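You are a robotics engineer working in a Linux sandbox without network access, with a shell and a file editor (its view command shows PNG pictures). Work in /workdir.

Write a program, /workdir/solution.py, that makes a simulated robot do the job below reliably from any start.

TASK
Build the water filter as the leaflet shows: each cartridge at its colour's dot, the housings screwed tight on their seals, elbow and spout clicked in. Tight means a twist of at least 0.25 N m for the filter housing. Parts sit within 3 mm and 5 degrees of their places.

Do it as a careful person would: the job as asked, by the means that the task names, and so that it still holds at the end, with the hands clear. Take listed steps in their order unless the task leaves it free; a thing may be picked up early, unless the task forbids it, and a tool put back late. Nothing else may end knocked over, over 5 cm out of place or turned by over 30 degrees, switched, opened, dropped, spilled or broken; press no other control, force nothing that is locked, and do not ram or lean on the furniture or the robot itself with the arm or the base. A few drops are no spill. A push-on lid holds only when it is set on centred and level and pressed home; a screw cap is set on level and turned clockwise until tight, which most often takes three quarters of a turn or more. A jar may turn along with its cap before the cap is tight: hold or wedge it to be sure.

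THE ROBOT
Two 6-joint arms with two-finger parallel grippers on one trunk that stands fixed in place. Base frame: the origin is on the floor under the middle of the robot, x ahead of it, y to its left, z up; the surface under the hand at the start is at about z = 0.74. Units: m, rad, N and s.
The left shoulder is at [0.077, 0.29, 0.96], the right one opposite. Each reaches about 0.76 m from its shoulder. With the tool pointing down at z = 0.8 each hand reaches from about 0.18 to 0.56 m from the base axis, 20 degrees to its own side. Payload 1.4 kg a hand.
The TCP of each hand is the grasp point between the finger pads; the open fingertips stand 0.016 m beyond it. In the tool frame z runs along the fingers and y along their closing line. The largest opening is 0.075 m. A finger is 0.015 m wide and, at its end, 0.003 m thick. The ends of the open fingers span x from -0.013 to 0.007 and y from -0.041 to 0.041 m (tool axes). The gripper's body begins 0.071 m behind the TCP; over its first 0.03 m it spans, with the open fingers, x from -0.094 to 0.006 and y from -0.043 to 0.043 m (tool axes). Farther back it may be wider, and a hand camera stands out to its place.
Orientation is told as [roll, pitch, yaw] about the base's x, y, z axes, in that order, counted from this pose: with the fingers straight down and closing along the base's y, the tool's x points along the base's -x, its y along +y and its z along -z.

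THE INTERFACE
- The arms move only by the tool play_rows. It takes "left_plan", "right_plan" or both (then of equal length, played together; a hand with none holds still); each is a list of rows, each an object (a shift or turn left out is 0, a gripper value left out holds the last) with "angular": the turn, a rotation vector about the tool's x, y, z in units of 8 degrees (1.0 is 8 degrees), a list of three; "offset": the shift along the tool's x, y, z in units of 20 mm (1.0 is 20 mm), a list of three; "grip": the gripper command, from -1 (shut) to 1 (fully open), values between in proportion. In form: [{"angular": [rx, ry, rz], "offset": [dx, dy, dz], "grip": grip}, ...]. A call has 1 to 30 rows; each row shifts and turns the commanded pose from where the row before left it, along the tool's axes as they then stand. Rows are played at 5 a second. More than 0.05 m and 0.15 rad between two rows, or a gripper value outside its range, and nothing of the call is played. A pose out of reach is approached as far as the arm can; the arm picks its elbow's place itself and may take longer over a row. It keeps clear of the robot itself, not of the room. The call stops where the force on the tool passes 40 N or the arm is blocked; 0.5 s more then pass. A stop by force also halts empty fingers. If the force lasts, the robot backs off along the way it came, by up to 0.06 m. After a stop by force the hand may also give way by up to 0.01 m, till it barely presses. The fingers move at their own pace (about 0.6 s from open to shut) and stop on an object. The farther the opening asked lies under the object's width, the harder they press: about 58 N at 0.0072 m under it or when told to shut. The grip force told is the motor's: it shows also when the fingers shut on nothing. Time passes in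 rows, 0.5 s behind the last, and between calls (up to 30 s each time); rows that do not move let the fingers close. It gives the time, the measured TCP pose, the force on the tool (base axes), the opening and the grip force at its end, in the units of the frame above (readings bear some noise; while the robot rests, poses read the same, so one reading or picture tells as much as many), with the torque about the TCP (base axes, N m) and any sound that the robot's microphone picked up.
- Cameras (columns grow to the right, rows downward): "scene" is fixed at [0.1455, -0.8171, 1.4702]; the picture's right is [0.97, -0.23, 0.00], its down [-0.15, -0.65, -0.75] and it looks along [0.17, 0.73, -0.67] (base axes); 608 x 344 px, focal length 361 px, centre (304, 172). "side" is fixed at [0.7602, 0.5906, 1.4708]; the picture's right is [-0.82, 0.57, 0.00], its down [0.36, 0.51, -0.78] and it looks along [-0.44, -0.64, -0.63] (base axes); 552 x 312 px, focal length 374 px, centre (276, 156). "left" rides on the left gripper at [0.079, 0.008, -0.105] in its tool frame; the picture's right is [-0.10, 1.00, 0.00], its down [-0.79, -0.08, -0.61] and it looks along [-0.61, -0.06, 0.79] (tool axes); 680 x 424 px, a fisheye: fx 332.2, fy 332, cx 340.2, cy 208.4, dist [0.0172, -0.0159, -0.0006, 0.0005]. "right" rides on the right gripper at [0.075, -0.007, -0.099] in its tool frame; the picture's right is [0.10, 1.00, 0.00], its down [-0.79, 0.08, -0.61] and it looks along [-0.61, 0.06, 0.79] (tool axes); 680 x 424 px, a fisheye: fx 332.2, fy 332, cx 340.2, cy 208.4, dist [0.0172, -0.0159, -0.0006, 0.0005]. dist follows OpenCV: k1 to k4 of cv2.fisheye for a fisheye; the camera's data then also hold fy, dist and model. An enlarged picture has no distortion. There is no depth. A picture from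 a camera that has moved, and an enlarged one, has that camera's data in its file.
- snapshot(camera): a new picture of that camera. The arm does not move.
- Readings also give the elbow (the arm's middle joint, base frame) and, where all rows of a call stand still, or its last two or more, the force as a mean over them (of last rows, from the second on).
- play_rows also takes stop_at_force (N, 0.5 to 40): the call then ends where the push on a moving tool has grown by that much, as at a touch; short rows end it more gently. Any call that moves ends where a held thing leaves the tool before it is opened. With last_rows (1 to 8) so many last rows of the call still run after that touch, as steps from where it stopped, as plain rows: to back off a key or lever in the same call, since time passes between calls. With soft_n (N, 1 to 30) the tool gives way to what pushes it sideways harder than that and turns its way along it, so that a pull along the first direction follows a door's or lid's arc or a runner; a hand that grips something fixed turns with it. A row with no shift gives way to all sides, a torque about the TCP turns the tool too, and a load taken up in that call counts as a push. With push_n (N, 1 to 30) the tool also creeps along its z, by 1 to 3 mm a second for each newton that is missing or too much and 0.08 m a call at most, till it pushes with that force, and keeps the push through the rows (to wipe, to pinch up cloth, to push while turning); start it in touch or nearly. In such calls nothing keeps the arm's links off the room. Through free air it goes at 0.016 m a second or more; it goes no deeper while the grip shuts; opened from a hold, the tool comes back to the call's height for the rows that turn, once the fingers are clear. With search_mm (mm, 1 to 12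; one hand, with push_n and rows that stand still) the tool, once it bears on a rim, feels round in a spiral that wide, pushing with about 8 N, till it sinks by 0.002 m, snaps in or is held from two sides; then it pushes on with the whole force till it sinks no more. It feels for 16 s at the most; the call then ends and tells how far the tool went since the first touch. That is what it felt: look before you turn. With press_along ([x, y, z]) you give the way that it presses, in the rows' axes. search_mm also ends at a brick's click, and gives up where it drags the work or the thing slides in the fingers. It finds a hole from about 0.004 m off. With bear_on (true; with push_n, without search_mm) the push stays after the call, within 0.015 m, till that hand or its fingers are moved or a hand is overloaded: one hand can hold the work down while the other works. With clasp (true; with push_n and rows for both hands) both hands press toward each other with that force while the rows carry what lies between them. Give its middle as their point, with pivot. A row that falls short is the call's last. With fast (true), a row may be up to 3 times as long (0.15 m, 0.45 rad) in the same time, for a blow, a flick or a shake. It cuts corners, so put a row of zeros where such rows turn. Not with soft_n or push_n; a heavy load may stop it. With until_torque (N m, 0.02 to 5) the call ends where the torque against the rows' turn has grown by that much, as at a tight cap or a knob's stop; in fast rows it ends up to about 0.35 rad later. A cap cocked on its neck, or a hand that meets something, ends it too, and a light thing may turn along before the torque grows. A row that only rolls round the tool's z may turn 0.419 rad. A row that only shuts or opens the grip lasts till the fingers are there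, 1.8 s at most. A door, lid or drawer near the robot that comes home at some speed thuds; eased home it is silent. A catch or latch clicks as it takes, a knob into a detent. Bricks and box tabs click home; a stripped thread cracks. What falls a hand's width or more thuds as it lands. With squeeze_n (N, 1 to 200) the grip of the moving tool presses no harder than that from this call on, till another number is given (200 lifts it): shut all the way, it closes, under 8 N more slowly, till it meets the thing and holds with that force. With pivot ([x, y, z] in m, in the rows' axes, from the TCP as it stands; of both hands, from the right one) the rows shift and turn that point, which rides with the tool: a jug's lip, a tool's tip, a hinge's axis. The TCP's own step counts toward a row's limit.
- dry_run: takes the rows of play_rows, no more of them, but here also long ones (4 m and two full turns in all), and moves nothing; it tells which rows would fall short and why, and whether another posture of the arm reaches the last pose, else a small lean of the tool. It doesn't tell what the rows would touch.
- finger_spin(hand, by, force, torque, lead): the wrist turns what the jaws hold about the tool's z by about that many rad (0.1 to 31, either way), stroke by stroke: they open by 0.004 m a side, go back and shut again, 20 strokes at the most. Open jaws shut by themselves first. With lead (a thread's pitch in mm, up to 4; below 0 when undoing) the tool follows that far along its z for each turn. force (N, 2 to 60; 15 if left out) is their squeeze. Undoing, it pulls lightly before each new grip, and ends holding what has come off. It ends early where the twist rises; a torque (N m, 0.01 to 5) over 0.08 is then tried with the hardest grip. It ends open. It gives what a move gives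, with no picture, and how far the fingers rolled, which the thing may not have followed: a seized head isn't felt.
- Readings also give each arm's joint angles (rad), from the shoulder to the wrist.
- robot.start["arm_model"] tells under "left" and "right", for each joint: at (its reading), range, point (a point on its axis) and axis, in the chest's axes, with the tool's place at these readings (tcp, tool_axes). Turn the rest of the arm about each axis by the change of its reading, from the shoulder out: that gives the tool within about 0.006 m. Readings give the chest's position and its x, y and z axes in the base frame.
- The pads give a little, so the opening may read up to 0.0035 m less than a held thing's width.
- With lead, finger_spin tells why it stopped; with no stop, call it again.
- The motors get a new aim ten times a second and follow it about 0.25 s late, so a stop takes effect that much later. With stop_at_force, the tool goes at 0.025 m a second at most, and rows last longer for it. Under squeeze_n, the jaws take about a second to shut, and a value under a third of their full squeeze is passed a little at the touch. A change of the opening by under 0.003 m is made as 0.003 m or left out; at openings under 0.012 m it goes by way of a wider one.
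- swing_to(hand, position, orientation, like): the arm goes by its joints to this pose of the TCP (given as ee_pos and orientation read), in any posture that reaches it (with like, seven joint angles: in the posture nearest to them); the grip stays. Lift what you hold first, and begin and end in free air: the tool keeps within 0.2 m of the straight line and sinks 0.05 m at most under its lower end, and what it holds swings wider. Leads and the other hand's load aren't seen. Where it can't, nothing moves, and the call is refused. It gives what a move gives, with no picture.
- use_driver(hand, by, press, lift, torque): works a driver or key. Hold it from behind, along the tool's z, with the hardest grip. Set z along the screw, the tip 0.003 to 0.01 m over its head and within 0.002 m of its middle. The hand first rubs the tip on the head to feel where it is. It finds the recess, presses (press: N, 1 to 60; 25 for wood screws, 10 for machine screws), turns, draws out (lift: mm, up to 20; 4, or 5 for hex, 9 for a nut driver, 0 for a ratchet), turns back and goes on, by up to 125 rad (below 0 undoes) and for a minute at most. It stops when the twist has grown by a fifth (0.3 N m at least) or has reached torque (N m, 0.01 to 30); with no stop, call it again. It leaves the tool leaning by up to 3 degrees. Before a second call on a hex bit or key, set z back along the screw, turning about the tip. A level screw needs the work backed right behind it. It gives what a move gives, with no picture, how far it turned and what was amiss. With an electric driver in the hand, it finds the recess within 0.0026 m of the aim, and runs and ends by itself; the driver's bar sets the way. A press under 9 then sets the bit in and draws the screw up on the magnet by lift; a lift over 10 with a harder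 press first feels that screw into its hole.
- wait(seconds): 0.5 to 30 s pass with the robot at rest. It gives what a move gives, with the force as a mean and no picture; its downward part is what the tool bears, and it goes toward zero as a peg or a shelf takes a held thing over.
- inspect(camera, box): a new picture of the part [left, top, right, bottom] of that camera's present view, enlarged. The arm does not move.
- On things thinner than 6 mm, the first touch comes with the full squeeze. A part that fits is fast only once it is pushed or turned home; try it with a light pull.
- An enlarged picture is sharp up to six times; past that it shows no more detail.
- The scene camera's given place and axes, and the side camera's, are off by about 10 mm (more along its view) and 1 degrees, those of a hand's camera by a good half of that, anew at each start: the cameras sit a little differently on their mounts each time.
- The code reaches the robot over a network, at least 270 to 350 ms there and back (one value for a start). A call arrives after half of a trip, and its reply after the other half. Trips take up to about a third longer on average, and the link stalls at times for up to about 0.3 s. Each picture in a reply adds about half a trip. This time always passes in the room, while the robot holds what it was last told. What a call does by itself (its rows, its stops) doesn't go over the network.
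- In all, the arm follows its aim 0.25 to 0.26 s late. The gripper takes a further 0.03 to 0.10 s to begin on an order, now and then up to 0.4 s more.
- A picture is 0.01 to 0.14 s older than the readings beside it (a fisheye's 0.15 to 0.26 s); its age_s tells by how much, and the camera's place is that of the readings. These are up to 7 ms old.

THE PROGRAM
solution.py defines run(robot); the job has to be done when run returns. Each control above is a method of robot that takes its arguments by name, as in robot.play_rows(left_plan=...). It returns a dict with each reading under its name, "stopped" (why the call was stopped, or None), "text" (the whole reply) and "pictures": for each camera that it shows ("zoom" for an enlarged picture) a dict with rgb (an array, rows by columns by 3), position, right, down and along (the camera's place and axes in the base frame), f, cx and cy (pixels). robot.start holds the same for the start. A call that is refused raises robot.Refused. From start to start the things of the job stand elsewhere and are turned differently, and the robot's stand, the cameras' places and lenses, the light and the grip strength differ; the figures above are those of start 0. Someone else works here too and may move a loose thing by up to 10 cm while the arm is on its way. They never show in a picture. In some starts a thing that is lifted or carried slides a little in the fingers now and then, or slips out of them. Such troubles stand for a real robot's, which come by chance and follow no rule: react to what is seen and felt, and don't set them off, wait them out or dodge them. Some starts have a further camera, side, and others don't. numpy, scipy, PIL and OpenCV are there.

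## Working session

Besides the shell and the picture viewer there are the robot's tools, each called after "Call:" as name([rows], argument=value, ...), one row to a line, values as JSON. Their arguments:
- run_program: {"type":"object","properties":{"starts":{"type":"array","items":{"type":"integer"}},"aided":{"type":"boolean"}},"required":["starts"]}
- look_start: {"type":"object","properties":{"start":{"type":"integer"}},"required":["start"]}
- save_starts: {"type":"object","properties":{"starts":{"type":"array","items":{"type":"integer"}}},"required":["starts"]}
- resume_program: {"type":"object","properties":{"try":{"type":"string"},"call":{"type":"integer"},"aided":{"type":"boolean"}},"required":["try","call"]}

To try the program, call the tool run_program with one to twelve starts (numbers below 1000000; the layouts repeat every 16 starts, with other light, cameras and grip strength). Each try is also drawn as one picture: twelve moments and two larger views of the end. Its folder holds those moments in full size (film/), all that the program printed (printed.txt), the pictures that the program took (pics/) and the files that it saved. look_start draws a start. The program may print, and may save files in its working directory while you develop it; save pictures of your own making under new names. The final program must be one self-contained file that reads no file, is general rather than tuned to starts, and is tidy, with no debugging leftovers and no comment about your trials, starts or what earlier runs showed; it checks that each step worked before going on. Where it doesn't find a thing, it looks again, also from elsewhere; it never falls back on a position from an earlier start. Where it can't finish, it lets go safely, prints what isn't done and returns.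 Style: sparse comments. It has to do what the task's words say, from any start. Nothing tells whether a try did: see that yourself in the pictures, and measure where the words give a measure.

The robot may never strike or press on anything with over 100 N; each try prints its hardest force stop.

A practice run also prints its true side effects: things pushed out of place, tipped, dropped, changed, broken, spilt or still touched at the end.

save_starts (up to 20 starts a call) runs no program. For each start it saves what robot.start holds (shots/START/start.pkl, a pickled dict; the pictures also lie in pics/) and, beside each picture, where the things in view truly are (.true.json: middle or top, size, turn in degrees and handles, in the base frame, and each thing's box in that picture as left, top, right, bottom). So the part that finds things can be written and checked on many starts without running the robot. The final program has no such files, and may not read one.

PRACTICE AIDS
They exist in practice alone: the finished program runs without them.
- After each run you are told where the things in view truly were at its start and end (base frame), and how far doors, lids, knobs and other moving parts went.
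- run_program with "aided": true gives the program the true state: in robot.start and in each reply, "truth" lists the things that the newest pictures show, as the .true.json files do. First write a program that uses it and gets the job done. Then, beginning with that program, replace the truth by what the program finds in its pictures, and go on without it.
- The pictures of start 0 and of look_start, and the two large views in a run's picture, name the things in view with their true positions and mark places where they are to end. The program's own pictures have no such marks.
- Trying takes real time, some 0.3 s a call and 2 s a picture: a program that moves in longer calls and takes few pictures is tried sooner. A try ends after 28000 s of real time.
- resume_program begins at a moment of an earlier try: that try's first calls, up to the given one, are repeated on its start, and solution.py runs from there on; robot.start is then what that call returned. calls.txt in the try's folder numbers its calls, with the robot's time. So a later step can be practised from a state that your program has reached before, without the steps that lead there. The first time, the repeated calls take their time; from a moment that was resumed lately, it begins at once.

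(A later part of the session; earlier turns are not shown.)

```bash
cd /workdir && cat src/a_core.py src/e_arm.py
```

```text
from itertools import islice

import cv2
import numpy as np
from scipy.ndimage import maximum_filter1d, minimum_filter1d
from scipy.spatial.transform import Rotation

TABLE = 0.74
EX, EY, EZ = np.eye(3)
DOWN = np.diag([-1.0, 1.0, -1.0])
HANDS = ('left', 'right')


# ---------------------------------------------------------------- geometry

def unit(v):
    v = np.asarray(v, float)
    return v / (np.linalg.norm(v, axis=-1, keepdims=True) + 1e-12)


def norm(v):
    return float(np.linalg.norm(v))


def dot(a, b):
    return (a * b).sum(-1)


def rot(v):
    v = np.asarray(v, float)
    if v.ndim == 1:
        return cv2.Rodrigues(v.reshape(3, 1))[0]
    return Rotation.from_rotvec(v.reshape(-1, 3)).as_matrix().reshape(v.shape + (3,))


def rotvec(R):
    return Rotation.from_matrix(R[..., :3, :3]).as_rotvec()


def pose(R=None, p=(0, 0, 0)):
    R, p = np.eye(3) if R is None else np.asarray(R, float), np.asarray(p, float)
    T = np.zeros(np.broadcast_shapes(R.shape[:-2], p.shape[:-1]) + (4, 4))
    T[..., :3, :3], T[..., :3, 3], T[..., 3, 3] = R, p, 1
    return T


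def shift(p):
    return pose(None, p)


def spin(angle, axis=EZ):
    return pose(rot(np.asarray(angle, float)[..., None] * axis))


def inv(T):
    R = np.swapaxes(T[..., :3, :3], -1, -2)
    return pose(R, -(R @ T[..., :3, 3:])[..., 0])


def apply(T, p):
    """Points under a pose; several poses put their index first."""
    p = np.asarray(p, float)
    turned = p @ np.swapaxes(T[..., :3, :3], -1, -2)
    return turned + (T[..., :3, 3] if p.ndim == 1 else T[..., None, :3, 3])


def wrap(a):
    return (a + np.pi) % (2 * np.pi) - np.pi


def nudge(x):
    """A pose from a shift and a rotation vector."""
    return pose(rot(x[3:6]), x[:3])


def frame(z, x, p=(0, 0, 0)):
    """The pose with this z axis whose x axis lies nearest to x."""
    z = unit(z)
    y = unit(np.cross(z, x))
    x = np.cross(y, z)
    return pose(np.stack(np.broadcast_arrays(x, y, z), -1), p)


def tool_down(p, yaw=0.0, pitch=0.0):
    """Fingers down; a positive pitch swings them forward, away from the camera."""
    return shift(p) @ spin(yaw) @ spin(pitch, -EY) @ pose(DOWN)


def blend(A, B, t):
    t = np.asarray(t, float)[..., None]
    R = A[:3, :3] @ rot(t * rotvec(A[:3, :3].T @ B[:3, :3]))
    return pose(R, A[:3, 3] + t * (B[:3, 3] - A[:3, 3]))


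def gap(A, B):
    """Distance and angle between two poses."""
    return norm(A[:3, 3] - B[:3, 3]), norm(rotvec(A[:3, :3].T @ B[:3, :3]))


def angle_about(axis, a, b):
    return np.arctan2(dot(axis, np.cross(a, b)), dot(a, b) - dot(axis, a) * dot(axis, b))


def turned(v, axis, angle):
    c, s = np.cos(angle)[..., None], np.sin(angle)[..., None]
    return v * c + np.cross(axis, v) * s + axis * dot(axis, v)[..., None] * (1 - c)


def ramp(x, low, high):
    return np.clip((x - low) / (high - low), 0, 1)


def grid(*values):
    return [g.ravel() for g in np.meshgrid(*values, indexing='ij')]


class Chain:
    """Kinematics of one arm: a yaw, three parallel pitches and a two-axis wrist."""
    USED = [0, 1, 3, 4, 5, 6]

    def __init__(self, model, chest):
        pick = lambda key: np.array(model[key], float)[self.USED]
        self.q0, self.limits = pick('at'), pick('range')
        self.point = apply(chest, pick('point'))
        self.axis = unit(pick('axis') @ chest[:3, :3].T)
        R = Rotation.from_matrix(np.array(model['tool_axes']).T).as_matrix()
        self.home = chest @ pose(R, model['tcp'])
        self.wrist = self.point[5] + self.axis[5] * (self.axis[5] @ (self.point[4] - self.point[5]))

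    def frames(self, q):
        out, T = [], np.eye(4)
        for i in range(6):
            R = rot((q[..., i, None] - self.q0[i]) * self.axis[i])
            T = T @ pose(R, self.point[i] - R @ self.point[i])
            out.append(T)
        return out

    def fk(self, q):
        return self.frames(np.asarray(q, float))[-1] @ self.home

    def axes(self, q):
        """A point on each joint's axis, and the axis."""
        F = np.stack(self.frames(q), -3)
        turn = lambda v: (F[..., :3, :3] @ v[:, :, None])[..., 0]
        return turn(self.point) + F[..., :3, 3], turn(self.axis)

    def jacobian(self, q, at):
        points, axes = self.axes(q)
        return np.hstack([np.cross(axes, at - points), axes]).T

    def ik(self, T):
        """Elbow-up joint angles; not a number where the pose is too far away."""
        ax, pt, n = self.axis, self.point, self.axis[1]
        G = T @ inv(self.home)
        wrist = apply(G, self.wrist) - pt[0]
        yaw = angle_about(ax[0], self.wrist - pt[0], wrist)
        wrist, z, x = (turned(v, ax[0], -yaw) for v in (wrist, G[..., :3, :3] @ ax[5], G[..., :3, :3] @ ax[4]))
        sense = np.sign(np.cross(ax[4], ax[5]) @ n)
        side = sense * (np.arcsin(np.clip(z @ n, -1, 1)) - np.arcsin(ax[5] @ n))
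        total = angle_about(n, turned(ax[5], ax[4], side), z)
        roll = angle_about(ax[5], ax[4], turned(turned(x, n, -total), ax[4], -side))
        flat = lambda v: v - n * dot(n, v)[..., None]
        goal = flat(wrist + pt[0] + turned(pt[3] - self.wrist, n, total) - pt[1])
        upper, fore = flat(pt[2] - pt[1]), flat(pt[3] - pt[2])
        c = (dot(goal, goal) - upper @ upper - fore @ fore) / (2 * norm(upper) * norm(fore))
        bend = angle_about(n, upper, fore)
        elbow = np.sign(bend) * np.arccos(np.where(np.abs(c) > 1, np.nan, c)) - bend
        lift = angle_about(n, upper + turned(fore, n, elbow), goal)
        d = np.stack([yaw, lift, elbow, total - lift - elbow, side, roll], -1)
        mid = self.limits.mean(1)
        return mid + wrap(self.q0 + d - mid)

    def margin(self, q):
        """Least distance of a joint from its end (rad); negative where out of reach."""
        room = np.minimum(q - self.limits[:, 0], self.limits[:, 1] - q) - [0, 0, 0.45, 0, 0.15, 0]
        return np.nan_to_num(room.min(-1), nan=-1.0)


# ---------------------------------------------------------------- the arms

OPEN = 0.075
BAND = np.array([3.3, 12.5, 9, 9.5, 6, 5.5]) * 1e-3
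STIFFNESS = np.array([80.0, 80, 80, 10, 10, 10])
FLEX = np.array([0, 0.3, 0.3, 5, 5, 5]) * 1e-3
BACKLASH = np.array([2.5, 1.5, 0.4, 0.4, 1.0, 0.5]) * 1e-3

# Balls round the links: the link, its place before and over the shoulder with all joints at zero, radius.
LINK_BALLS = np.array([
    [0, -0.02, -0.04, 0.05], [0, 0, 0, 0.05], [1, 0, 0.07, 0.045], [1, 0, 0.14, 0.045], [1, 0, 0.2, 0.048],
    [1, 0, 0.264, 0.058], [2, -0.05, 0.28, 0.052], [2, -0.06, 0.34, 0.043], [2, -0.06, 0.4, 0.043],
    [2, -0.06, 0.455, 0.043], [2, -0.06, 0.509, 0.048], [3, -0.085, 0.545, 0.038], [3, -0.112, 0.583, 0.044],
    [3, -0.06, 0.583, 0.044]])
LINK_MASS = np.array([0, 0, 0.3, 0.3, 0.3, 0.3, 0.2, 0.2, 0.2, 0.2, 0.2, 0.2, 0.25, 0.4])
# Balls in a finger: x, distance behind its inner face, z, radius.
FINGER_BALLS = np.array([[x, y, z, r] for z, y, r, xs in (
    (0.0135, 0.001, 0.0025, (0.004, -0.0035)), (0.005, 0.0015, 0.0032, (0.003, -0.005, -0.012)),
    (-0.004, 0.003, 0.004, (0.002, -0.009, -0.02)), (-0.015, 0.0045, 0.005, (0.001, -0.013, -0.027)),
    (-0.027, 0.008, 0.007, (-0.001, -0.018, -0.035)), (-0.042, 0.012, 0.01, (-0.004, -0.027, -0.05)),
    (-0.06, 0.016, 0.013, (-0.006, -0.033, -0.06, -0.085))) for x in xs])
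BODY_BALLS = np.array(
    [[x, y, -0.084, 0.02] for x in (-0.009, -0.044, -0.079) for y in (-0.042, -0.014, 0.014, 0.042)]
    + [[-0.044, 0, -0.12, 0.04], [0.008, 0, -0.128, 0.016], [0.034, 0, -0.128, 0.016], [0.06, 0, -0.128, 0.016],
       [0.091, 0, -0.121, 0.032]])


def hand_balls(width):
    balls = np.vstack([FINGER_BALLS, FINGER_BALLS * [1, -1, 1, 1], BODY_BALLS])
    side = np.repeat([0.5, -0.5, 0], [len(FINGER_BALLS)] * 2 + [len(BODY_BALLS)])
    return balls[:, :3] + (side * width)[..., None] * EY, balls[:, 3]


class Arm:
    """One arm: its readings, its commanded joints, and how its true joints differ from the read ones."""

    def __init__(self, name, start):
        self.name, self.side = name, 1 if name == 'left' else -1
        self.chest = pose(Rotation.from_matrix(np.array(start['chest axes']).T).as_matrix(), start['chest position'])
        self.model = start['arm_model'][name]
        self.chain = self.motors = Chain(self.model, self.chest)
        zero = self.chain.frames(np.zeros(6))
        shoulder = apply(zero[1], self.chain.point[1])
        self.links = [(int(k), apply(inv(zero[int(k)]), shoulder + self.chest[:3, :3] @ [x, 0, z]))
                      for k, x, z, _ in LINK_BALLS]
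        self.offset, self.trim, self.flex, self.backlash = np.zeros(6), np.zeros(6), FLEX, BACKLASH
        self.read(start)
        self.lens = View(start['pictures'][name])
        self.mount = inv(self.chain.fk(self.reading)) @ self.lens.T
        self.aim, self.sense, self.torque = self.reading.copy(), np.zeros(6), np.zeros(6)
        self.held, self.grasp, self.span = None, None, 0.0

    def read(self, reply):
        q = np.array(reply[self.name + '_joint angles'])[Chain.USED]
        R = Rotation.from_euler('xyz', reply[self.name + '_orientation']).as_matrix() @ DOWN
        T = self.motors.fk(q)
        weight = np.array([3.0, 3.0, 3.0, 0.8, 0.8, 0.8]) * 1e3
        J = self.motors.jacobian(q, T[:3, 3]) * weight[:, None]
        miss = np.r_[reply[self.name + '_ee_pos'] - T[:3, 3], rotvec(R @ T[:3, :3].T)] * weight
        self.reading = q + np.linalg.solve(J.T @ J + np.eye(6) * 1e6, J.T @ miss)
        self.width = reply[self.name + '_gripper_width']
        self.force = np.array(reply[self.name + '_force'])
        self.moment = np.array(reply[self.name + '_moment'])

    def footing(self, x):
        """A small move of the whole arm about its foot."""
        return shift(self.motors.point[0]) @ nudge(x) @ shift(-self.motors.point[0])

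    def link_places(self, frames):
        return np.stack([apply(frames[k], p) for k, p in self.links], -2)

    def weight_torque(self, q):
        frames = self.chain.frames(q)
        hand = apply(frames[-1] @ self.chain.home, [-0.035, 0, -0.09])
        places = np.concatenate([self.link_places(frames), hand[..., None, :]], -2)
        borne = np.r_[LINK_MASS, 0.75] * (np.r_[LINK_BALLS[:, 0], 5] >= np.arange(6)[:, None])
        points, axes = self.chain.axes(q)
        lever = borne @ places - borne.sum(1)[:, None] * points
        return dot(np.cross(lever, -9.81 * EZ), axes)

    def error(self, q, sense):
        """sense: the way that each joint last moved. The trim holds near the posture in which it was measured."""
        return self.offset + self.trim + self.flex * (self.weight_torque(q) - self.torque) - self.backlash * sense

    @property
    def q(self):
        return self.reading + self.error(self.reading, self.sense)

    @property
    def T(self):
        return self.chain.fk(self.q)

    def balls(self, q, width=None, load=None):
        """Middles and radii of the balls round the links, the hand and its load."""
        hand, radii = hand_balls(self.width if width is None else width)
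        if load is None and self.held:
            load = self.held.balls_from(self.grasp)
        if load is not None and len(load):
            hand, radii = np.vstack([hand, load[:, :3]]), np.r_[radii, load[:, 3]]
        frames = self.chain.frames(q)
        places = np.concatenate([self.link_places(frames), apply(frames[-1] @ self.chain.home, hand)], -2)
        return places, np.r_[LINK_BALLS[:, 3], radii]


# ---------------------------------------------------------------- the room

class Solid:
    """A box (three half sizes) or a cylinder along z (radius and half length)."""

    def __init__(self, T, half):
        self.T, self.half = T, np.asarray(half, float)

    def moved(self, T):
        return Solid(T @ self.T, self.half)

    def distance(self, p):
        local = np.abs((p - self.T[:3, 3]) @ self.T[:3, :3])
        if len(self.half) == 2:
            local = np.stack([np.hypot(local[..., 0], local[..., 1]), local[..., 2]], -1)
        d = local - self.half
        return np.sqrt((np.maximum(d, 0) ** 2).sum(-1)) + np.minimum(d.max(-1), 0)


def box(low, high):
    low, high = np.asarray(low, float), np.asarray(high, float)
    return Solid(shift((low + high) / 2), (high - low) / 2)


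def rod(a, b, r):
    a, b = np.asarray(a, float), np.asarray(b, float)
    return Solid(frame(b - a, [0.3, 0.9, 0.1], (a + b) / 2), [r, norm(b - a) / 2])


def ball_gaps(a, ra, b, rb):
    """Least gap between two sets of balls, for each pose."""
    square = dot(a, a)[..., :, None] + dot(b, b)[..., None, :] - 2 * a @ np.swapaxes(b, -1, -2)
    return (np.sqrt(np.maximum(square, 0)) - ra[:, None] - rb).min((-1, -2))


def arm_gaps(a, ra, b, rb):
    """The same for the two arms, whose links the robot keeps farther apart than their hands."""
    padded = lambda r: r + 0.013 * (np.arange(len(r)) < len(LINK_BALLS))
    return ball_gaps(a, padded(ra), b, padded(rb))


def solid_gaps(places, radii, solids, far=0.05):
    """Least gap between balls and the table or these solids, for each pose."""
    flat, r = places.reshape(-1, 3), np.broadcast_to(radii, places.shape[:-1]).ravel()
    least = np.minimum(flat[:, 2] - r - TABLE, far)
    square = dot(flat, flat)
    for solid in solids:
        c = solid.T[:3, 3]
        near = np.flatnonzero(square - 2 * flat @ c + c @ c < (norm(solid.half) + r + far) ** 2)
        least[near] = np.minimum(least[near], solid.distance(flat[near]) - r[near])
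    return least.reshape(places.shape[:-1]).min(-1)


TRUNK = [box([-0.08, -0.455, 0.795], [0.17, 0.455, 0.868]), rod([-0.04, 0, 0.86], [-0.04, 0, 1.7], 0.04)]


class Space:
    """The free room of one arm among solids and the other arm."""

    def __init__(self, arm, solids, other=None, width=None, load=None):
        self.arm, self.solids, self.width, self.load = arm, TRUNK + list(solids), width, load
        self.other = other

    def clearance(self, q):
        q = np.atleast_2d(q)
        out = np.full(len(q), -1.0)
        reachable = np.flatnonzero(self.arm.chain.margin(q) > 0.02)
        for part in np.array_split(reachable, len(reachable) // 400 + 1):
            if not len(part):
                continue
            places, radii = self.arm.balls(q[part], self.width, self.load)
            least = solid_gaps(places[:, 4:], radii[4:], self.solids)
            hand = len(LINK_BALLS)
            least = np.minimum(least, ball_gaps(places[:, hand:], radii[hand:], places[:, :9], radii[:9]))
            if self.other is not None:
                least = np.minimum(least, arm_gaps(places, radii, *self.other))
            out[part] = least
        return out

    def clearance_at(self, T):
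        return self.clearance(self.arm.chain.ik(T))

    def passable(self, a, b, need):
        """need: the clearance wanted at a, on the way, and at b."""
        length = joint_length(b - a)
        t = np.linspace(0, 1, int(length / 0.015) + 3)
        wanted = np.minimum(need[1], np.minimum(need[0] + 0.15 * t * length, need[2] + 0.15 * (1 - t) * length))
        q = a + t[:, None] * (b - a)
        return all((self.clearance(q[k::4]) >= wanted[k::4]).all() for k in (2, 0, 1, 3) if k < len(q))

    def route(self, a, b, rng, room=0.02):
        """Joint waypoints of a free way from a to b, or None."""
        ends = self.clearance(np.array([a, b])) - 0.002
        nodes = np.array([a, b])
        blocked, checked = set(), set()
        for batch in range(4):
            need = np.r_[ends, np.full(len(nodes) - 2, room)]
            cost = joint_length(nodes[:, None] - nodes) + 0.03
            for _ in range(150):
                for i, j in blocked:
                    cost[i, j] = cost[j, i] = np.inf
                way = shortest_way(cost)
                if way is None:
                    break
                for i, j in zip(way[:-1], way[1:]):
                    if (i, j) in checked:
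                        continue
                    if not self.passable(nodes[i], nodes[j], (need[i], room, need[j])):
                        blocked.add((i, j))
                        break
                    checked.add((i, j))
                else:
                    return nodes[way]
            nodes = np.vstack([nodes, self.detours(a, b, rng, room + 0.005, batch)])
        return None

    def detours(self, a, b, rng, room, wider):
        chain, n = self.arm.chain, 120
        t = np.clip(rng.uniform(-0.4, 1.4, (n, 1)), 0, 1)
        T = chain.fk(a + t * (b - a) + rng.normal(0, 0.08 * wider, (n, 6)))
        T[:, :3, 3] += (rng.normal(0, 0.02 + 0.02 * wider, (n, 3)) + EZ * rng.uniform(0, 0.16, (n, 1))
                        - T[:, :3, 2] * rng.uniform(0, 0.08, (n, 1)))
        q = chain.ik(T)
        return q[self.clearance(q) >= room][:14 + 8 * wider]


def joint_length(dq):
    return np.sqrt(((dq * [0.5, 0.5, 0.4, 0.25, 0.2, 0.15]) ** 2).sum(-1))


def shortest_way(cost):
    """Nodes from the first to the second."""
    total, before = cost[0].copy(), np.zeros(len(cost), int)
    for _ in range(4):
        through = total[:, None] + cost
        better = through.min(0) < total - 1e-9
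        before[better], total[better] = through.argmin(0)[better], through.min(0)[better]
    if not np.isfinite(total[1]):
        return None
    way = [1]
    while way[-1]:
        way.append(int(before[way[-1]]))
    return way[::-1]
```

```bash
cd /workdir && cat src/e_parts.py src/f_rig.py src/d_shapes.py
```

```text
# ---------------------------------------------------------------- the things

def upright(z=0.0):
    return shift([0, 0, TABLE + z])


def lying(middle, height, side=1, slope=0.0):
    """On its side, with this point of it over the origin."""
    return upright(height) @ spin(side * np.pi / 2, EX) @ spin(slope, EX) @ shift(-np.asarray(middle, float))


def pinches(points, closing, along, angles, depths, width, cost=0.0):
    """Holds that close along one axis: rows of the tool's pose in the part's frame, the width, and a cost.

    At angle 0 the fingers point against along; depth is how far beyond the TCP the point lies.
    """
    points, along = np.atleast_2d(points), np.asarray(along, float)
    k, angle, depth = grid(np.arange(len(points)), np.radians(angles), depths)
    poses = frame(-along, np.cross(closing, -along), points[k]) @ spin(angle, EY) @ shift(0.001 * EX - depth[:, None] * EZ)
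    return np.c_[poses.reshape(-1, 16), np.full(len(k), width), np.asarray(cost + 0.0 * k) + 25 * np.maximum(depth, 0)]


class Holds:
    def __init__(self, *rows):
        self.rows = np.vstack(rows)
        self.poses, self.width, self.cost = self.rows[:, :16].reshape(-1, 4, 4), self.rows[:, 16], self.rows[:, 17]

    def moved(self, T):
        return Holds(np.c_[(T @ self.poses).reshape(-1, 16), self.rows[:, 16:]])

    def costing(self, cost):
        return Holds(np.c_[self.rows[:, :17], cost])


class Thing:
    """Something in the room: T is its pose, or None while it isn't known.

    rests: the poses in which it can lie at the origin, each with how far it may be turned either way.
    """
    solids, rests, colour, reach, sure = [], [], None, 0.03, 0.6

    def __init__(self, name):
        self.name, self.T, self.mounted = name, None, False

    @property
    def middle(self):
        return apply(inv(self.rests[0][0]), [0, 0, self.rests[0][0][2, 3]])


class Leaflet(Thing):
    SLOPE, WIDE, LONG = 0.63, 0.21, 0.327
    CARD = spin(SLOPE, EY)
    solids = [box([0, -WIDE, 0], [0.004, WIDE, LONG]).moved(CARD), box([0.03, -WIDE, 0], [0.3, WIDE, 0.03])]
    rests, reach = [(upright(), 0.7)], 0.21

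    def outline(self, eye):
        o, t = Outline(eye), np.linspace(0.02, 0.98, 40)[:, None]
        up = self.CARD[:3, 2]
        o.add(EY * self.WIDE * (2 * t - 1), EY, -up, LIGHT)
        for side in (1, -1):
            o.add(side * self.WIDE * EY + up * self.LONG * t[:24], up, side * EY, ANY)
        return o.table()


class Rest(Thing):
    coloured = [box([-0.125, y, 0], [0.125, y + 0.009, 0.009]) for y in (-0.019, 0.01)]
    solids = coloured + [box([x, -0.01, 0], [x + 0.012, 0.01, 0.012]) for x in (-0.125, 0.113)]
    rests, reach, colour = [(upright(), np.pi / 2)], 0.13, 'wood'

    def outline(self, eye):
        o = Outline(eye)
        for y, side in ((0.019, 1), (0.01, -1), (-0.01, 1), (-0.019, -1)):
            z = 0.001 if side * (eye[1] - y) > 0 else 0.0085
            o.add([[x, y, z] for x in np.linspace(-0.11, 0.11, 16)], EX, side * EY, WOOD)
            for end in (1, -1):
                z = 0.001 if end * eye[0] > 0.125 else 0.0085
                o.add([[0.125 * end, y - side * d, z] for d in (0.002, 0.004)], EY, end * EX, WOOD)
        return o.table()


class Part(Thing):
    """A thing to fit: its z axis points up once it is in place, from its lower end."""
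    round, squeeze, play, room, lean = True, 40, 0.016, 0.0005, np.eye(4)

    def balls_from(self, grasp):
        return np.hstack([apply(inv(grasp), self.balls[:, :3]), self.balls[:, 3:]])


def ball_ring(z, radius, r, n):
    a = np.arange(n) * 2 * np.pi / n
    return np.stack(np.broadcast_arrays((radius - r) * np.cos(a), (radius - r) * np.sin(a), z, r), 1)


def ball_row(a, b, r):
    places = np.linspace(a, b, int(norm(np.subtract(b, a)) / (1.3 * r)) + 2)
    return np.hstack([places, np.full((len(places), 1), r)])


class Seal(Part):
    OUTER, INNER, HIGH = 0.0285, 0.0245, 0.004
    balls = ball_ring(HIGH / 2, OUTER, 0.002, 16)
    solids = [rod(a[:3], b[:3], 0.002) for a, b in zip(balls, np.roll(balls, 1, 0))]
    rests, colour, coloured = [(upright(0.009), 0), (upright(), 0)], 'red', solids
    holds = Holds(*(pinches([0.0265, 0, 0.002], side * EX, EZ, range(-50, 25, 5), [0.0105, 0.012], 0.004) for side in (1, -1)))
    squeeze, play, rise = 15, 0.011, 0.035
    HELD = np.array([0.0265, 0, 0.002])
    lean = shift(HELD) @ spin(-0.19, EY) @ shift(-HELD)

    def outline(self, eye):
        o = Outline(eye)
        o.rim(EZ * (self.HIGH - 0.0003), self.OUTER, EZ, RED, 40)
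        o.rim(EZ * 0.0003, self.OUTER, -EZ, RED, 40)
        for z, side in zip((self.HIGH - 0.0003, 0.0003), ('near', 'far') if eye[2] > 0 else ('far', 'near')):
            o.circle(EZ * z, self.INNER, RED, 40, EZ, side, hole=True)
        return o.table()


class Cartridge(Part):
    RADIUS, LONG = 0.0189, 0.098
    solids = [rod(0 * EZ, LONG * EZ, RADIUS)]
    balls = np.vstack([ball_row(EZ * RADIUS, EZ * (LONG - RADIUS), RADIUS), ball_ring(0.006, RADIUS, 0.006, 6),
                       ball_ring(LONG - 0.006, RADIUS, 0.006, 6)])
    rests, reach = [(upright(), 0), (lying(EZ * LONG / 2, RADIUS), np.pi / 2)], 0.055
    holds = Holds(*(pinches(EZ * z, EX, EZ, range(-180, 180, 10), [0.0, 0.006], 2 * 0.0189, cost)
                    for z, cost in ((0.078, 0), (0.086, 0.1), (0.06, 0.2), (0.035, 0.5), (0.018, 0.5))))
    rise = 0.03

    shade = None

    def outline(self, eye):
        o, tint = Outline(eye), GREEN if self.shade == 'green' else ANY
        o.flanks(0 * EZ, EZ * self.LONG, self.RADIUS, tint, 16)
        for z, axis in ((0, -EZ), (self.LONG, EZ)):
            o.rim(EZ * z, self.RADIUS, axis, tint, 28, ANY)
            if unit(eye - EZ * z) @ axis > 0.3:
                o.circle(EZ * z, 0.0087, ANY, 14)
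        return o.table()


class Housing(Part):
    COLLAR, COLLAR_TOP, RADIUS, LONG = 0.0292, 0.02, 0.028, 0.117
    solids = [rod(EZ * COLLAR_TOP, EZ * LONG, RADIUS), rod(0 * EZ, EZ * COLLAR_TOP, COLLAR)]
    balls = np.vstack([ball_row(EZ * COLLAR, EZ * (LONG - RADIUS), RADIUS), ball_ring(0.008, COLLAR, 0.008, 8),
                       ball_ring(LONG - 0.009, RADIUS, 0.009, 8)])
    rests = [(lying(EZ * LONG / 2, 0.0287, 1, 0.012), np.pi / 2), (lying(EZ * LONG / 2, 0.0287, -1, -0.012), np.pi / 2),
             (upright(), 0), (upright(LONG) @ spin(np.pi, EX), 0)]
    colour, coloured, reach = 'clear', solids[:1], 0.07
    holds = Holds(*(pinches(EZ * z, EX, EZ, range(-180, 180, 10), [0.0, 0.007], 2 * 0.028, cost)
                    for z, cost in ((0.095, 0), (0.075, 0.1), (0.055, 0.3), (0.035, 0.5))))
    rise = 0.12

    def outline(self, eye):
        o, top = Outline(eye), EZ * self.COLLAR_TOP
        o.rim(0 * EZ, self.COLLAR, -EZ, ANY, 36, ANY)
        o.rim(top, self.COLLAR, EZ, LIGHT, 36, ANY)
        o.flanks(0 * EZ, top, self.COLLAR, ANY, 4)
        o.solid(EZ * 0.001, top, self.COLLAR - 0.002)
        if unit(eye - top)[2] > 0.2:
            o.circle(top, 0.0247, ANY, 20)
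        o.faint = True
        o.flanks(top, EZ * 0.112, self.RADIUS, ANY, 18)
        if unit(eye - EZ * self.LONG)[2] > 0.55:
            o.rim(EZ * 0.112, self.RADIUS, EZ, ANY, 28)
        else:
            o.rim(EZ * self.LONG, 0.0248, EZ, ANY, 28)
        return o.table()


STEM_R, STEM_LONG = 0.005, 0.018


class Elbow(Part):
    RADIUS, LONG, BRANCH, OUTLET = 0.008, 0.046, 0.037, 0.022
    solids = [rod(EZ * STEM_LONG, EZ * LONG, RADIUS), rod(0 * EZ, EZ * STEM_LONG, STEM_R),
              rod(EZ * BRANCH, [OUTLET + 0.002, 0, BRANCH], RADIUS)]
    balls = np.vstack([ball_row(EZ * STEM_R, EZ * STEM_LONG, STEM_R), ball_row(EZ * 0.025, EZ * 0.039, RADIUS),
                       ball_row([0.008, 0, BRANCH], [0.017, 0, BRANCH], RADIUS)])
    rests = [(lying([0.008, 0, 0.023], 0.008, side), np.pi) for side in (1, -1)]
    round, colour, coloured = False, 'blue', solids
    holds = Holds(
        *(pinches(EZ * z, side * axis, EZ, range(-180, 180, 10), [0.003, 0.007, 0.01], width, cost)
          for side in (1, -1) for z, axis, width, cost in ((0.036, EY, 0.016, 0), (0.024, EX, 0.016, 0.3),
                                                         (0.008, EX, 0.01, 0.6), (0.008, EY, 0.01, 0.6))),
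        *(pinches([0.008, 0, 0.037], side * EX, EZ, range(-180, 180, 10), [0.003, 0.007, 0.01], 0.032, 0.2)
          for side in (1, -1)))
    rise = 0.03

    def outline(self, eye):
        o, fork, r = Outline(eye), EZ * self.BRANCH, self.RADIUS
        for a, b, radius, n in ((EZ * 0.0015, EZ * STEM_LONG, STEM_R, 8), (EZ * STEM_LONG, EZ * 0.045, r, 10),
                                (fork + EX * 0.003, fork + EX * self.OUTLET, r, 8)):
            o.flanks(a, b, radius, BLUE, n)
            o.solid(a, b, radius - 0.0003)
        o.solid(fork, fork + EX * (self.OUTLET + 0.002), 0.006)
        o.rim(0 * EZ, 0.0038, -EZ, BLUE, 12)
        o.rim(EZ * STEM_LONG, r, -EZ, BLUE, 16)
        o.rim(EZ * self.LONG, 0.006, EZ, BLUE, 14)
        o.rim(fork + EX * self.OUTLET, r, EX, BLUE, 16)
        return o.table()


class Spout(Part):
    TUBE, COLLAR, BEND, STRAIGHT = 0.006, 0.0075, 0.042, 0.141
    ARC = EX * BEND + EZ * STRAIGHT + turned(-EX * BEND, EY, np.linspace(0, np.pi, 25)[:, None].ravel())
    NOZZLE = EX * 2 * BEND + EZ * np.array([[0.12], [0.131]])
    PIECES = [(EZ * 0.03, EZ * STRAIGHT, TUBE), (EZ * 0.001, EZ * STEM_LONG, STEM_R), (EZ * STEM_LONG, EZ * 0.03, COLLAR),
              (NOZZLE[0], NOZZLE[1], COLLAR), (NOZZLE[1], ARC[-1], TUBE), *zip(ARC[:-1:4], ARC[4::4], [TUBE] * 6)]
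    solids = [rod(*piece) for piece in PIECES]
    balls = np.vstack([ball_row(EZ * STEM_R, EZ * STEM_LONG, STEM_R), ball_row(EZ * 0.025, EZ * STRAIGHT, COLLAR),
                       np.c_[ARC[2::2], [TUBE] * 12], np.c_[NOZZLE + EZ * 0.004, [COLLAR] * 2]])
    rests = [(lying([0.042, 0, 0.095], 0.007, side, 0.01 * side), np.pi) for side in (1, -1)]
    round, reach, sure = False, 0.11, 0.5
    holds = Holds(*(pinches(EZ * z, turned(EX, EZ, a), EZ, range(-150, 160, 10), [0.004, 0.0105], 0.012, cost)
                    for a in np.radians(np.arange(0, 360, 30)) for z, cost in ((0.045, 0), (0.07, 0.1), (0.1, 0.3), (0.13, 0.5))))
    rise = 0.03

    def outline(self, eye):
        o = Outline(eye)
        for z in (STEM_LONG, 0.03):
            o.circle(EZ * z, self.COLLAR, ANY, 12, side='near')
        o.faint = True
        for (a, b, r), n in zip(self.PIECES, (24, 8, 4, 3, 2)):
            o.flanks(a, b, r, ANY, n)
            o.solid(a, b, r - 0.0005)
        for a, b in zip(self.ARC[:-1], self.ARC[1:]):
            o.flanks(a, b, self.TUBE, ANY, 1)
        o.rim(0 * EZ, 0.004, -EZ, ANY, 12)
        o.rim(self.NOZZLE[0], self.COLLAR, -EZ, ANY, 12)
        return o.table()


class Base(Thing):
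    solids = ([box(-PLATE * [1, 1, 0], PLATE)] + [rod(p, p + EZ * PORT_TOP, PORT_R) for p in PORTS.values()]
              + [rod(p, p + EZ * z, r) for p in SEATS for z, r in ((BOSS_TOP, BOSS_R), (PEG_TOP, PEG_R))])
    rests, reach = [(upright(), np.pi / 2)], 0.185

    def outline(self, eye):
        return base_outline(eye)


# ---------------------------------------------------------------- moving

class Trouble(Exception):
    """A step did not go as planned."""


class Stopped(Trouble):
    """The robot ended a move, at a force or torque or at a slip."""


class Lost(Trouble):
    """A thing is not where it was taken to be."""


class Rig:
    """The robot's controls, in terms of true poses."""

    def __init__(self, robot):
        self.robot = robot
        self.left, self.right = self.arms = [Arm(name, robot.start) for name in HANDS]
        self.rng = np.random.default_rng(1)
        self.heard = ''

    def other(self, arm):
        return self.right if arm is self.left else self.left

    def call(self, control, **arguments):
        try:
            reply = getattr(self.robot, control)(**arguments)
        except self.robot.Refused as refusal:
            raise Trouble(f'{control} was refused: {refusal}')
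        if 'left_ee_pos' in reply:
            for arm in self.arms:
                arm.read(reply)
        return reply

    def rows(self, arm, aims):
        T = arm.chain.fk(np.vstack([arm.aim, aims]))
        steps = inv(T[:-1]) @ T[1:]
        return [{'offset': (D[:3, 3] / 0.02).tolist(), 'angular': (rotvec(D) / np.radians(8)).tolist()}
                for D in steps]

    def split(self, arm, aims, step, turn):
        """The same way in rows that are no longer than this."""
        out, last = [], arm.aim
        for aim in aims:
            T = arm.chain.fk(np.linspace(last, aim, 9))
            D = inv(T[:-1]) @ T[1:]
            size = max(np.linalg.norm(D[:, :3, 3], axis=1).max() / step, np.linalg.norm(rotvec(D), axis=1).max() / turn)
            out.extend(np.linspace(last, aim, int(8 * size) + 2)[1:])
            last = aim
        return np.array(out)

    def play(self, arm, aims, step=0.035, turn=0.135, **options):
        """Commands these joint angles one after the other."""
        aims = self.split(arm, aims, step, turn)
        for first in range(0, len(aims), 30):
            part = aims[first:first + 30]
            reply = self.call('play_rows', **{arm.name + '_plan': self.rows(arm, part)}, **options)
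            arm.aim = part[-1]
            if reply['stopped']:
                arm.aim, arm.sense, arm.torque = arm.reading.copy(), np.zeros(6), np.zeros(6)
                raise Stopped(f"the {arm.name} arm was stopped: {reply['stopped']}")
            if 'out of reach' in reply['text']:
                arm.aim = arm.reading + np.clip(arm.aim - arm.reading, -BAND, BAND)
                raise Trouble(f'the {arm.name} arm fell short')
        return reply

    def follow(self, arm, way, free=True, torque=0.0, **options):
        """Goes along true joint angles, leading each joint by its friction and by the torque that it is to give.

        free: nothing is touched, so what the arm falls short by is made up for in the next move.
        """
        way = np.atleast_2d(way)
        if np.isnan(way).any():
            raise Trouble(f'a pose is out of reach of the {arm.name} arm')
        aims, last = [], arm.q
        for q, arm.torque in zip(way, np.broadcast_to(torque, way.shape)):
            moved = np.abs(q - last) > 0.0015
            arm.sense, last = np.where(moved, np.sign(q - last), arm.sense), np.where(moved, q, last)
            aims.append(q - arm.error(q, arm.sense) + arm.sense * BAND + arm.torque / STIFFNESS)
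        reply = self.play(arm, aims, **options)
        if free:
            arm.aim = arm.aim + 0.6 * np.clip(arm.q - way[-1], -0.04, 0.04)
        return reply

    def line(self, arm, goal, step=0.012, turn=0.1, **options):
        start = arm.T
        distance, angle = gap(start, goal)
        n = int(max(distance / step, angle / turn)) + 1
        return self.follow(arm, arm.chain.ik(blend(start, goal, np.arange(1, n + 1) / n)), **options)

    def settle(self, arm, goal, way, within=0.001, point=(0, 0, 0), tries=4):
        """Comes up to a pose along this way again and again, till this point of the tool is where goal has it."""
        q, aim = arm.chain.ik(goal), apply(goal, point)
        run_up = q - arm.chain.ik(shift(-0.005 * way) @ goal)
        run_up = np.where(run_up < 0, -1, 1) * np.maximum(np.abs(run_up), BAND)
        for _ in range(tries):
            miss = apply(arm.T, point) - aim
            if norm(miss - 0.6 * way * (way @ miss)) < within and gap(arm.T, goal)[1] < 0.015:
                break
            self.follow(arm, q - run_up * np.array([[1], [1], [0.5], [0]]))
        return norm(apply(arm.T, point) - aim)

    def grip(self, arm, width, squeeze=200):
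        row = {'grip': float(np.clip(2 * width / OPEN - 1, -1, 1))}
        return self.call('play_rows', **{arm.name + '_plan': [row]}, squeeze_n=squeeze)

    def look(self, arm, at=None, size=0.1):
        """A picture of the hand's camera; with at, enlarged to show size metres round that point."""
        camera = arm.T @ arm.mount
        if at is None:
            pic = self.call('snapshot', camera=arm.name)['pictures'][arm.name]
        else:
            p = apply(inv(camera), at)
            half = np.clip(arm.lens.f[0] * np.arctan(size / norm(p)), 40, 190)
            middle = np.clip(arm.lens.pixel(p), half, [arm.lens.w - half, arm.lens.h - half])
            part = [int(round(v)) for v in np.r_[middle - half, middle + half]]
            pic = self.call('inspect', camera=arm.name, box=part)['pictures']['zoom']
        view = View(pic)
        view.arm, view.reading, view.sense, view.width, view.T = arm, arm.reading, arm.sense, arm.width, camera
        block_gripper(view, inv(arm.mount), arm.width)
        other = self.other(arm)
        block_gripper(view, inv(camera) @ other.T, other.width)
        places, radii = other.balls(other.q, load=np.zeros((0, 4)))
        block_balls(view, places[radii > 0.014], radii[radii > 0.014])
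        return view


# ---------------------------------------------------------------- the parts

PLATE = np.array([0.175, 0.055, 0.03])
SEATS = np.array([[-0.092, 0.008, 0], [0, 0.008, 0], [0.092, 0.008, 0]])
PORTS = {'elbow': np.array([-0.152, 0.008, 0]), 'spout': np.array([0.152, 0.008, 0])}
BOSS_R, BOSS_TOP, PEG_R, PEG_TOP = 0.024, 0.046, 0.0068, 0.06
PORT_R, PORT_TOP, DOT_Y = 0.0109, 0.048, -0.038

# Finger: depth z, thickness, and how far it flares away from the camera.
FINGER = np.array([[0.0154, 0.0022, -0.005], [0.011, 0.0033, -0.0087], [0.003, 0.0047, -0.0173],
                   [-0.005, 0.0061, -0.024], [-0.013, 0.0077, -0.0302], [-0.027, 0.0136, -0.0412],
                   [-0.042, 0.0199, -0.06], [-0.056, 0.026, -0.097], [-0.071, 0.027, -0.097]])
FINGER_FRONT = 0.006


def finger_outline(eye, width):
    o = Outline(eye)
    z = np.linspace(0.0135, -0.04, 30)
    at = lambda z, col: np.interp(-z, -FINGER[:, 0], FINGER[:, col])
    for s in (1, -1):
        front = np.stack([0 * z + FINGER_FRONT, s * (width / 2 + at(z, 1)), z], 1)
        far = np.stack([at(z, 2), s * (width / 2 + 0.035 * (0.016 - z)), z], 1)[:24]
        o.add(front, unit(np.gradient(front, axis=0)), s * EY, DARK)
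        o.add(far, unit(np.gradient(far, axis=0)), -s * EY, DARK)
        o.add([[0.005, s * (width / 2 + t), FINGER[0, 0]] for t in np.linspace(0.0006, 0.0016, 4)], EY, EZ, DARK)
    return o.table()


def block(view, X, corners, grow=3):
    """Notes that the hull of these points hides what lies behind it."""
    p = apply(X, corners)
    if p[:, 2].min() < 0.005:
        return
    mask = np.zeros((view.h, view.w), np.uint8)
    hull = cv2.convexHull(np.clip(view.pixel(p), -3000, 3000).astype(np.int32))
    cv2.fillConvexPoly(mask, hull, 1)
    cv2.polylines(mask, [hull], True, 1, int(2 * grow * view.zoom) + 1)
    depth = np.linalg.norm(p, axis=1).mean() - 0.012
    view.blocked = np.where(mask > 0, np.minimum(view.blocked, depth), view.blocked)


def block_gripper(view, X, width):
    for s in (1, -1):
        for pair in zip(FINGER[:-1], FINGER[1:]):
            block(view, X, [[x, s * (width / 2 + y), z] for z, t, far in pair
                            for x in (FINGER_FRONT, far) for y in (0, t)])
    for y in np.arange(-0.06, 0.06, 0.02):
        block(view, X, [[x, y + d, z] for x in (0.008, -0.09) for d in (0, 0.02) for z in (-0.056, -0.095)])


def block_balls(view, places, radii):
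    corners = np.stack(grid(*[[-0.6, 0.6]] * 3), 1)
    for place, r in zip(places, radii):
        block(view, inv(view.T), place + r * np.vstack([corners, np.eye(3), -np.eye(3)]))


def plate_edges(o):
    half, bevel = PLATE * [1, 1, 0.5], 0.005
    middle = EZ * half[2]
    for a, n in ((0, 40), (1, 14)):
        b, axis = 1 - a, np.eye(3)[a]
        for sb in (1, -1):
            for sz in (1, -1):
                p = np.zeros((n, 3))
                p[:, a] = np.linspace(-1, 1, n) * (half[a] - 0.012)
                p[:, b], p[:, 2] = sb * (half[b] - bevel), sz * (half[2] - bevel)
                e = (o.eye - middle - p[0]) * (1 - axis)
                k = min(bevel / norm(e), 1.0)
                outs = [k * unit(e) + s * np.sqrt(1 - k * k) * np.cross(axis, unit(e)) for s in (1, -1)]
                out = max(outs, key=lambda v: min(v[b] * sb, v[2] * sz))
                o.add(p + middle + bevel * out, axis, out, LIGHT, min(out[b] * sb, out[2] * sz) >= 0)


def base_outline(eye):
    o, top = Outline(eye), PLATE[2]
    plate_edges(o)
    for seat in SEATS:
        o.circle([seat[0], DOT_Y, top], 0.0089, DARK, 16)
        o.lathe(seat, [(BOSS_R, top), (BOSS_R, 0.0428), (0.0224, BOSS_TOP)], DARK, 36, [2])
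        o.flanks(seat + EZ * top, seat + EZ * 0.043, BOSS_R - 0.0002, DARK, 3)
        o.solid(seat + EZ * top, seat + EZ * 0.045, 0.0215)
        o.lathe(seat, [(PEG_R, BOSS_TOP), (PEG_R, 0.058), (0.0051, PEG_TOP)], ANY, 10)
        o.flanks(seat + EZ * BOSS_TOP, seat + EZ * 0.058, PEG_R, ANY, 3)
        o.solid(seat + EZ * top, seat + EZ * 0.059, 0.0058)
    for name, tint in (('elbow', BLUE), ('spout', ANY)):
        port = PORTS[name]
        o.lathe(port, [(PORT_R, top), (PORT_R, PORT_TOP)], tint, 24)
        o.flanks(port + EZ * top, port + EZ * PORT_TOP, PORT_R, tint, 5)
        o.circle(port + EZ * PORT_TOP, 0.0066, ANY, 10)
        o.solid(port + EZ * top, port + EZ * (PORT_TOP - 0.001), PORT_R - 0.0007)
    return o.table()
```

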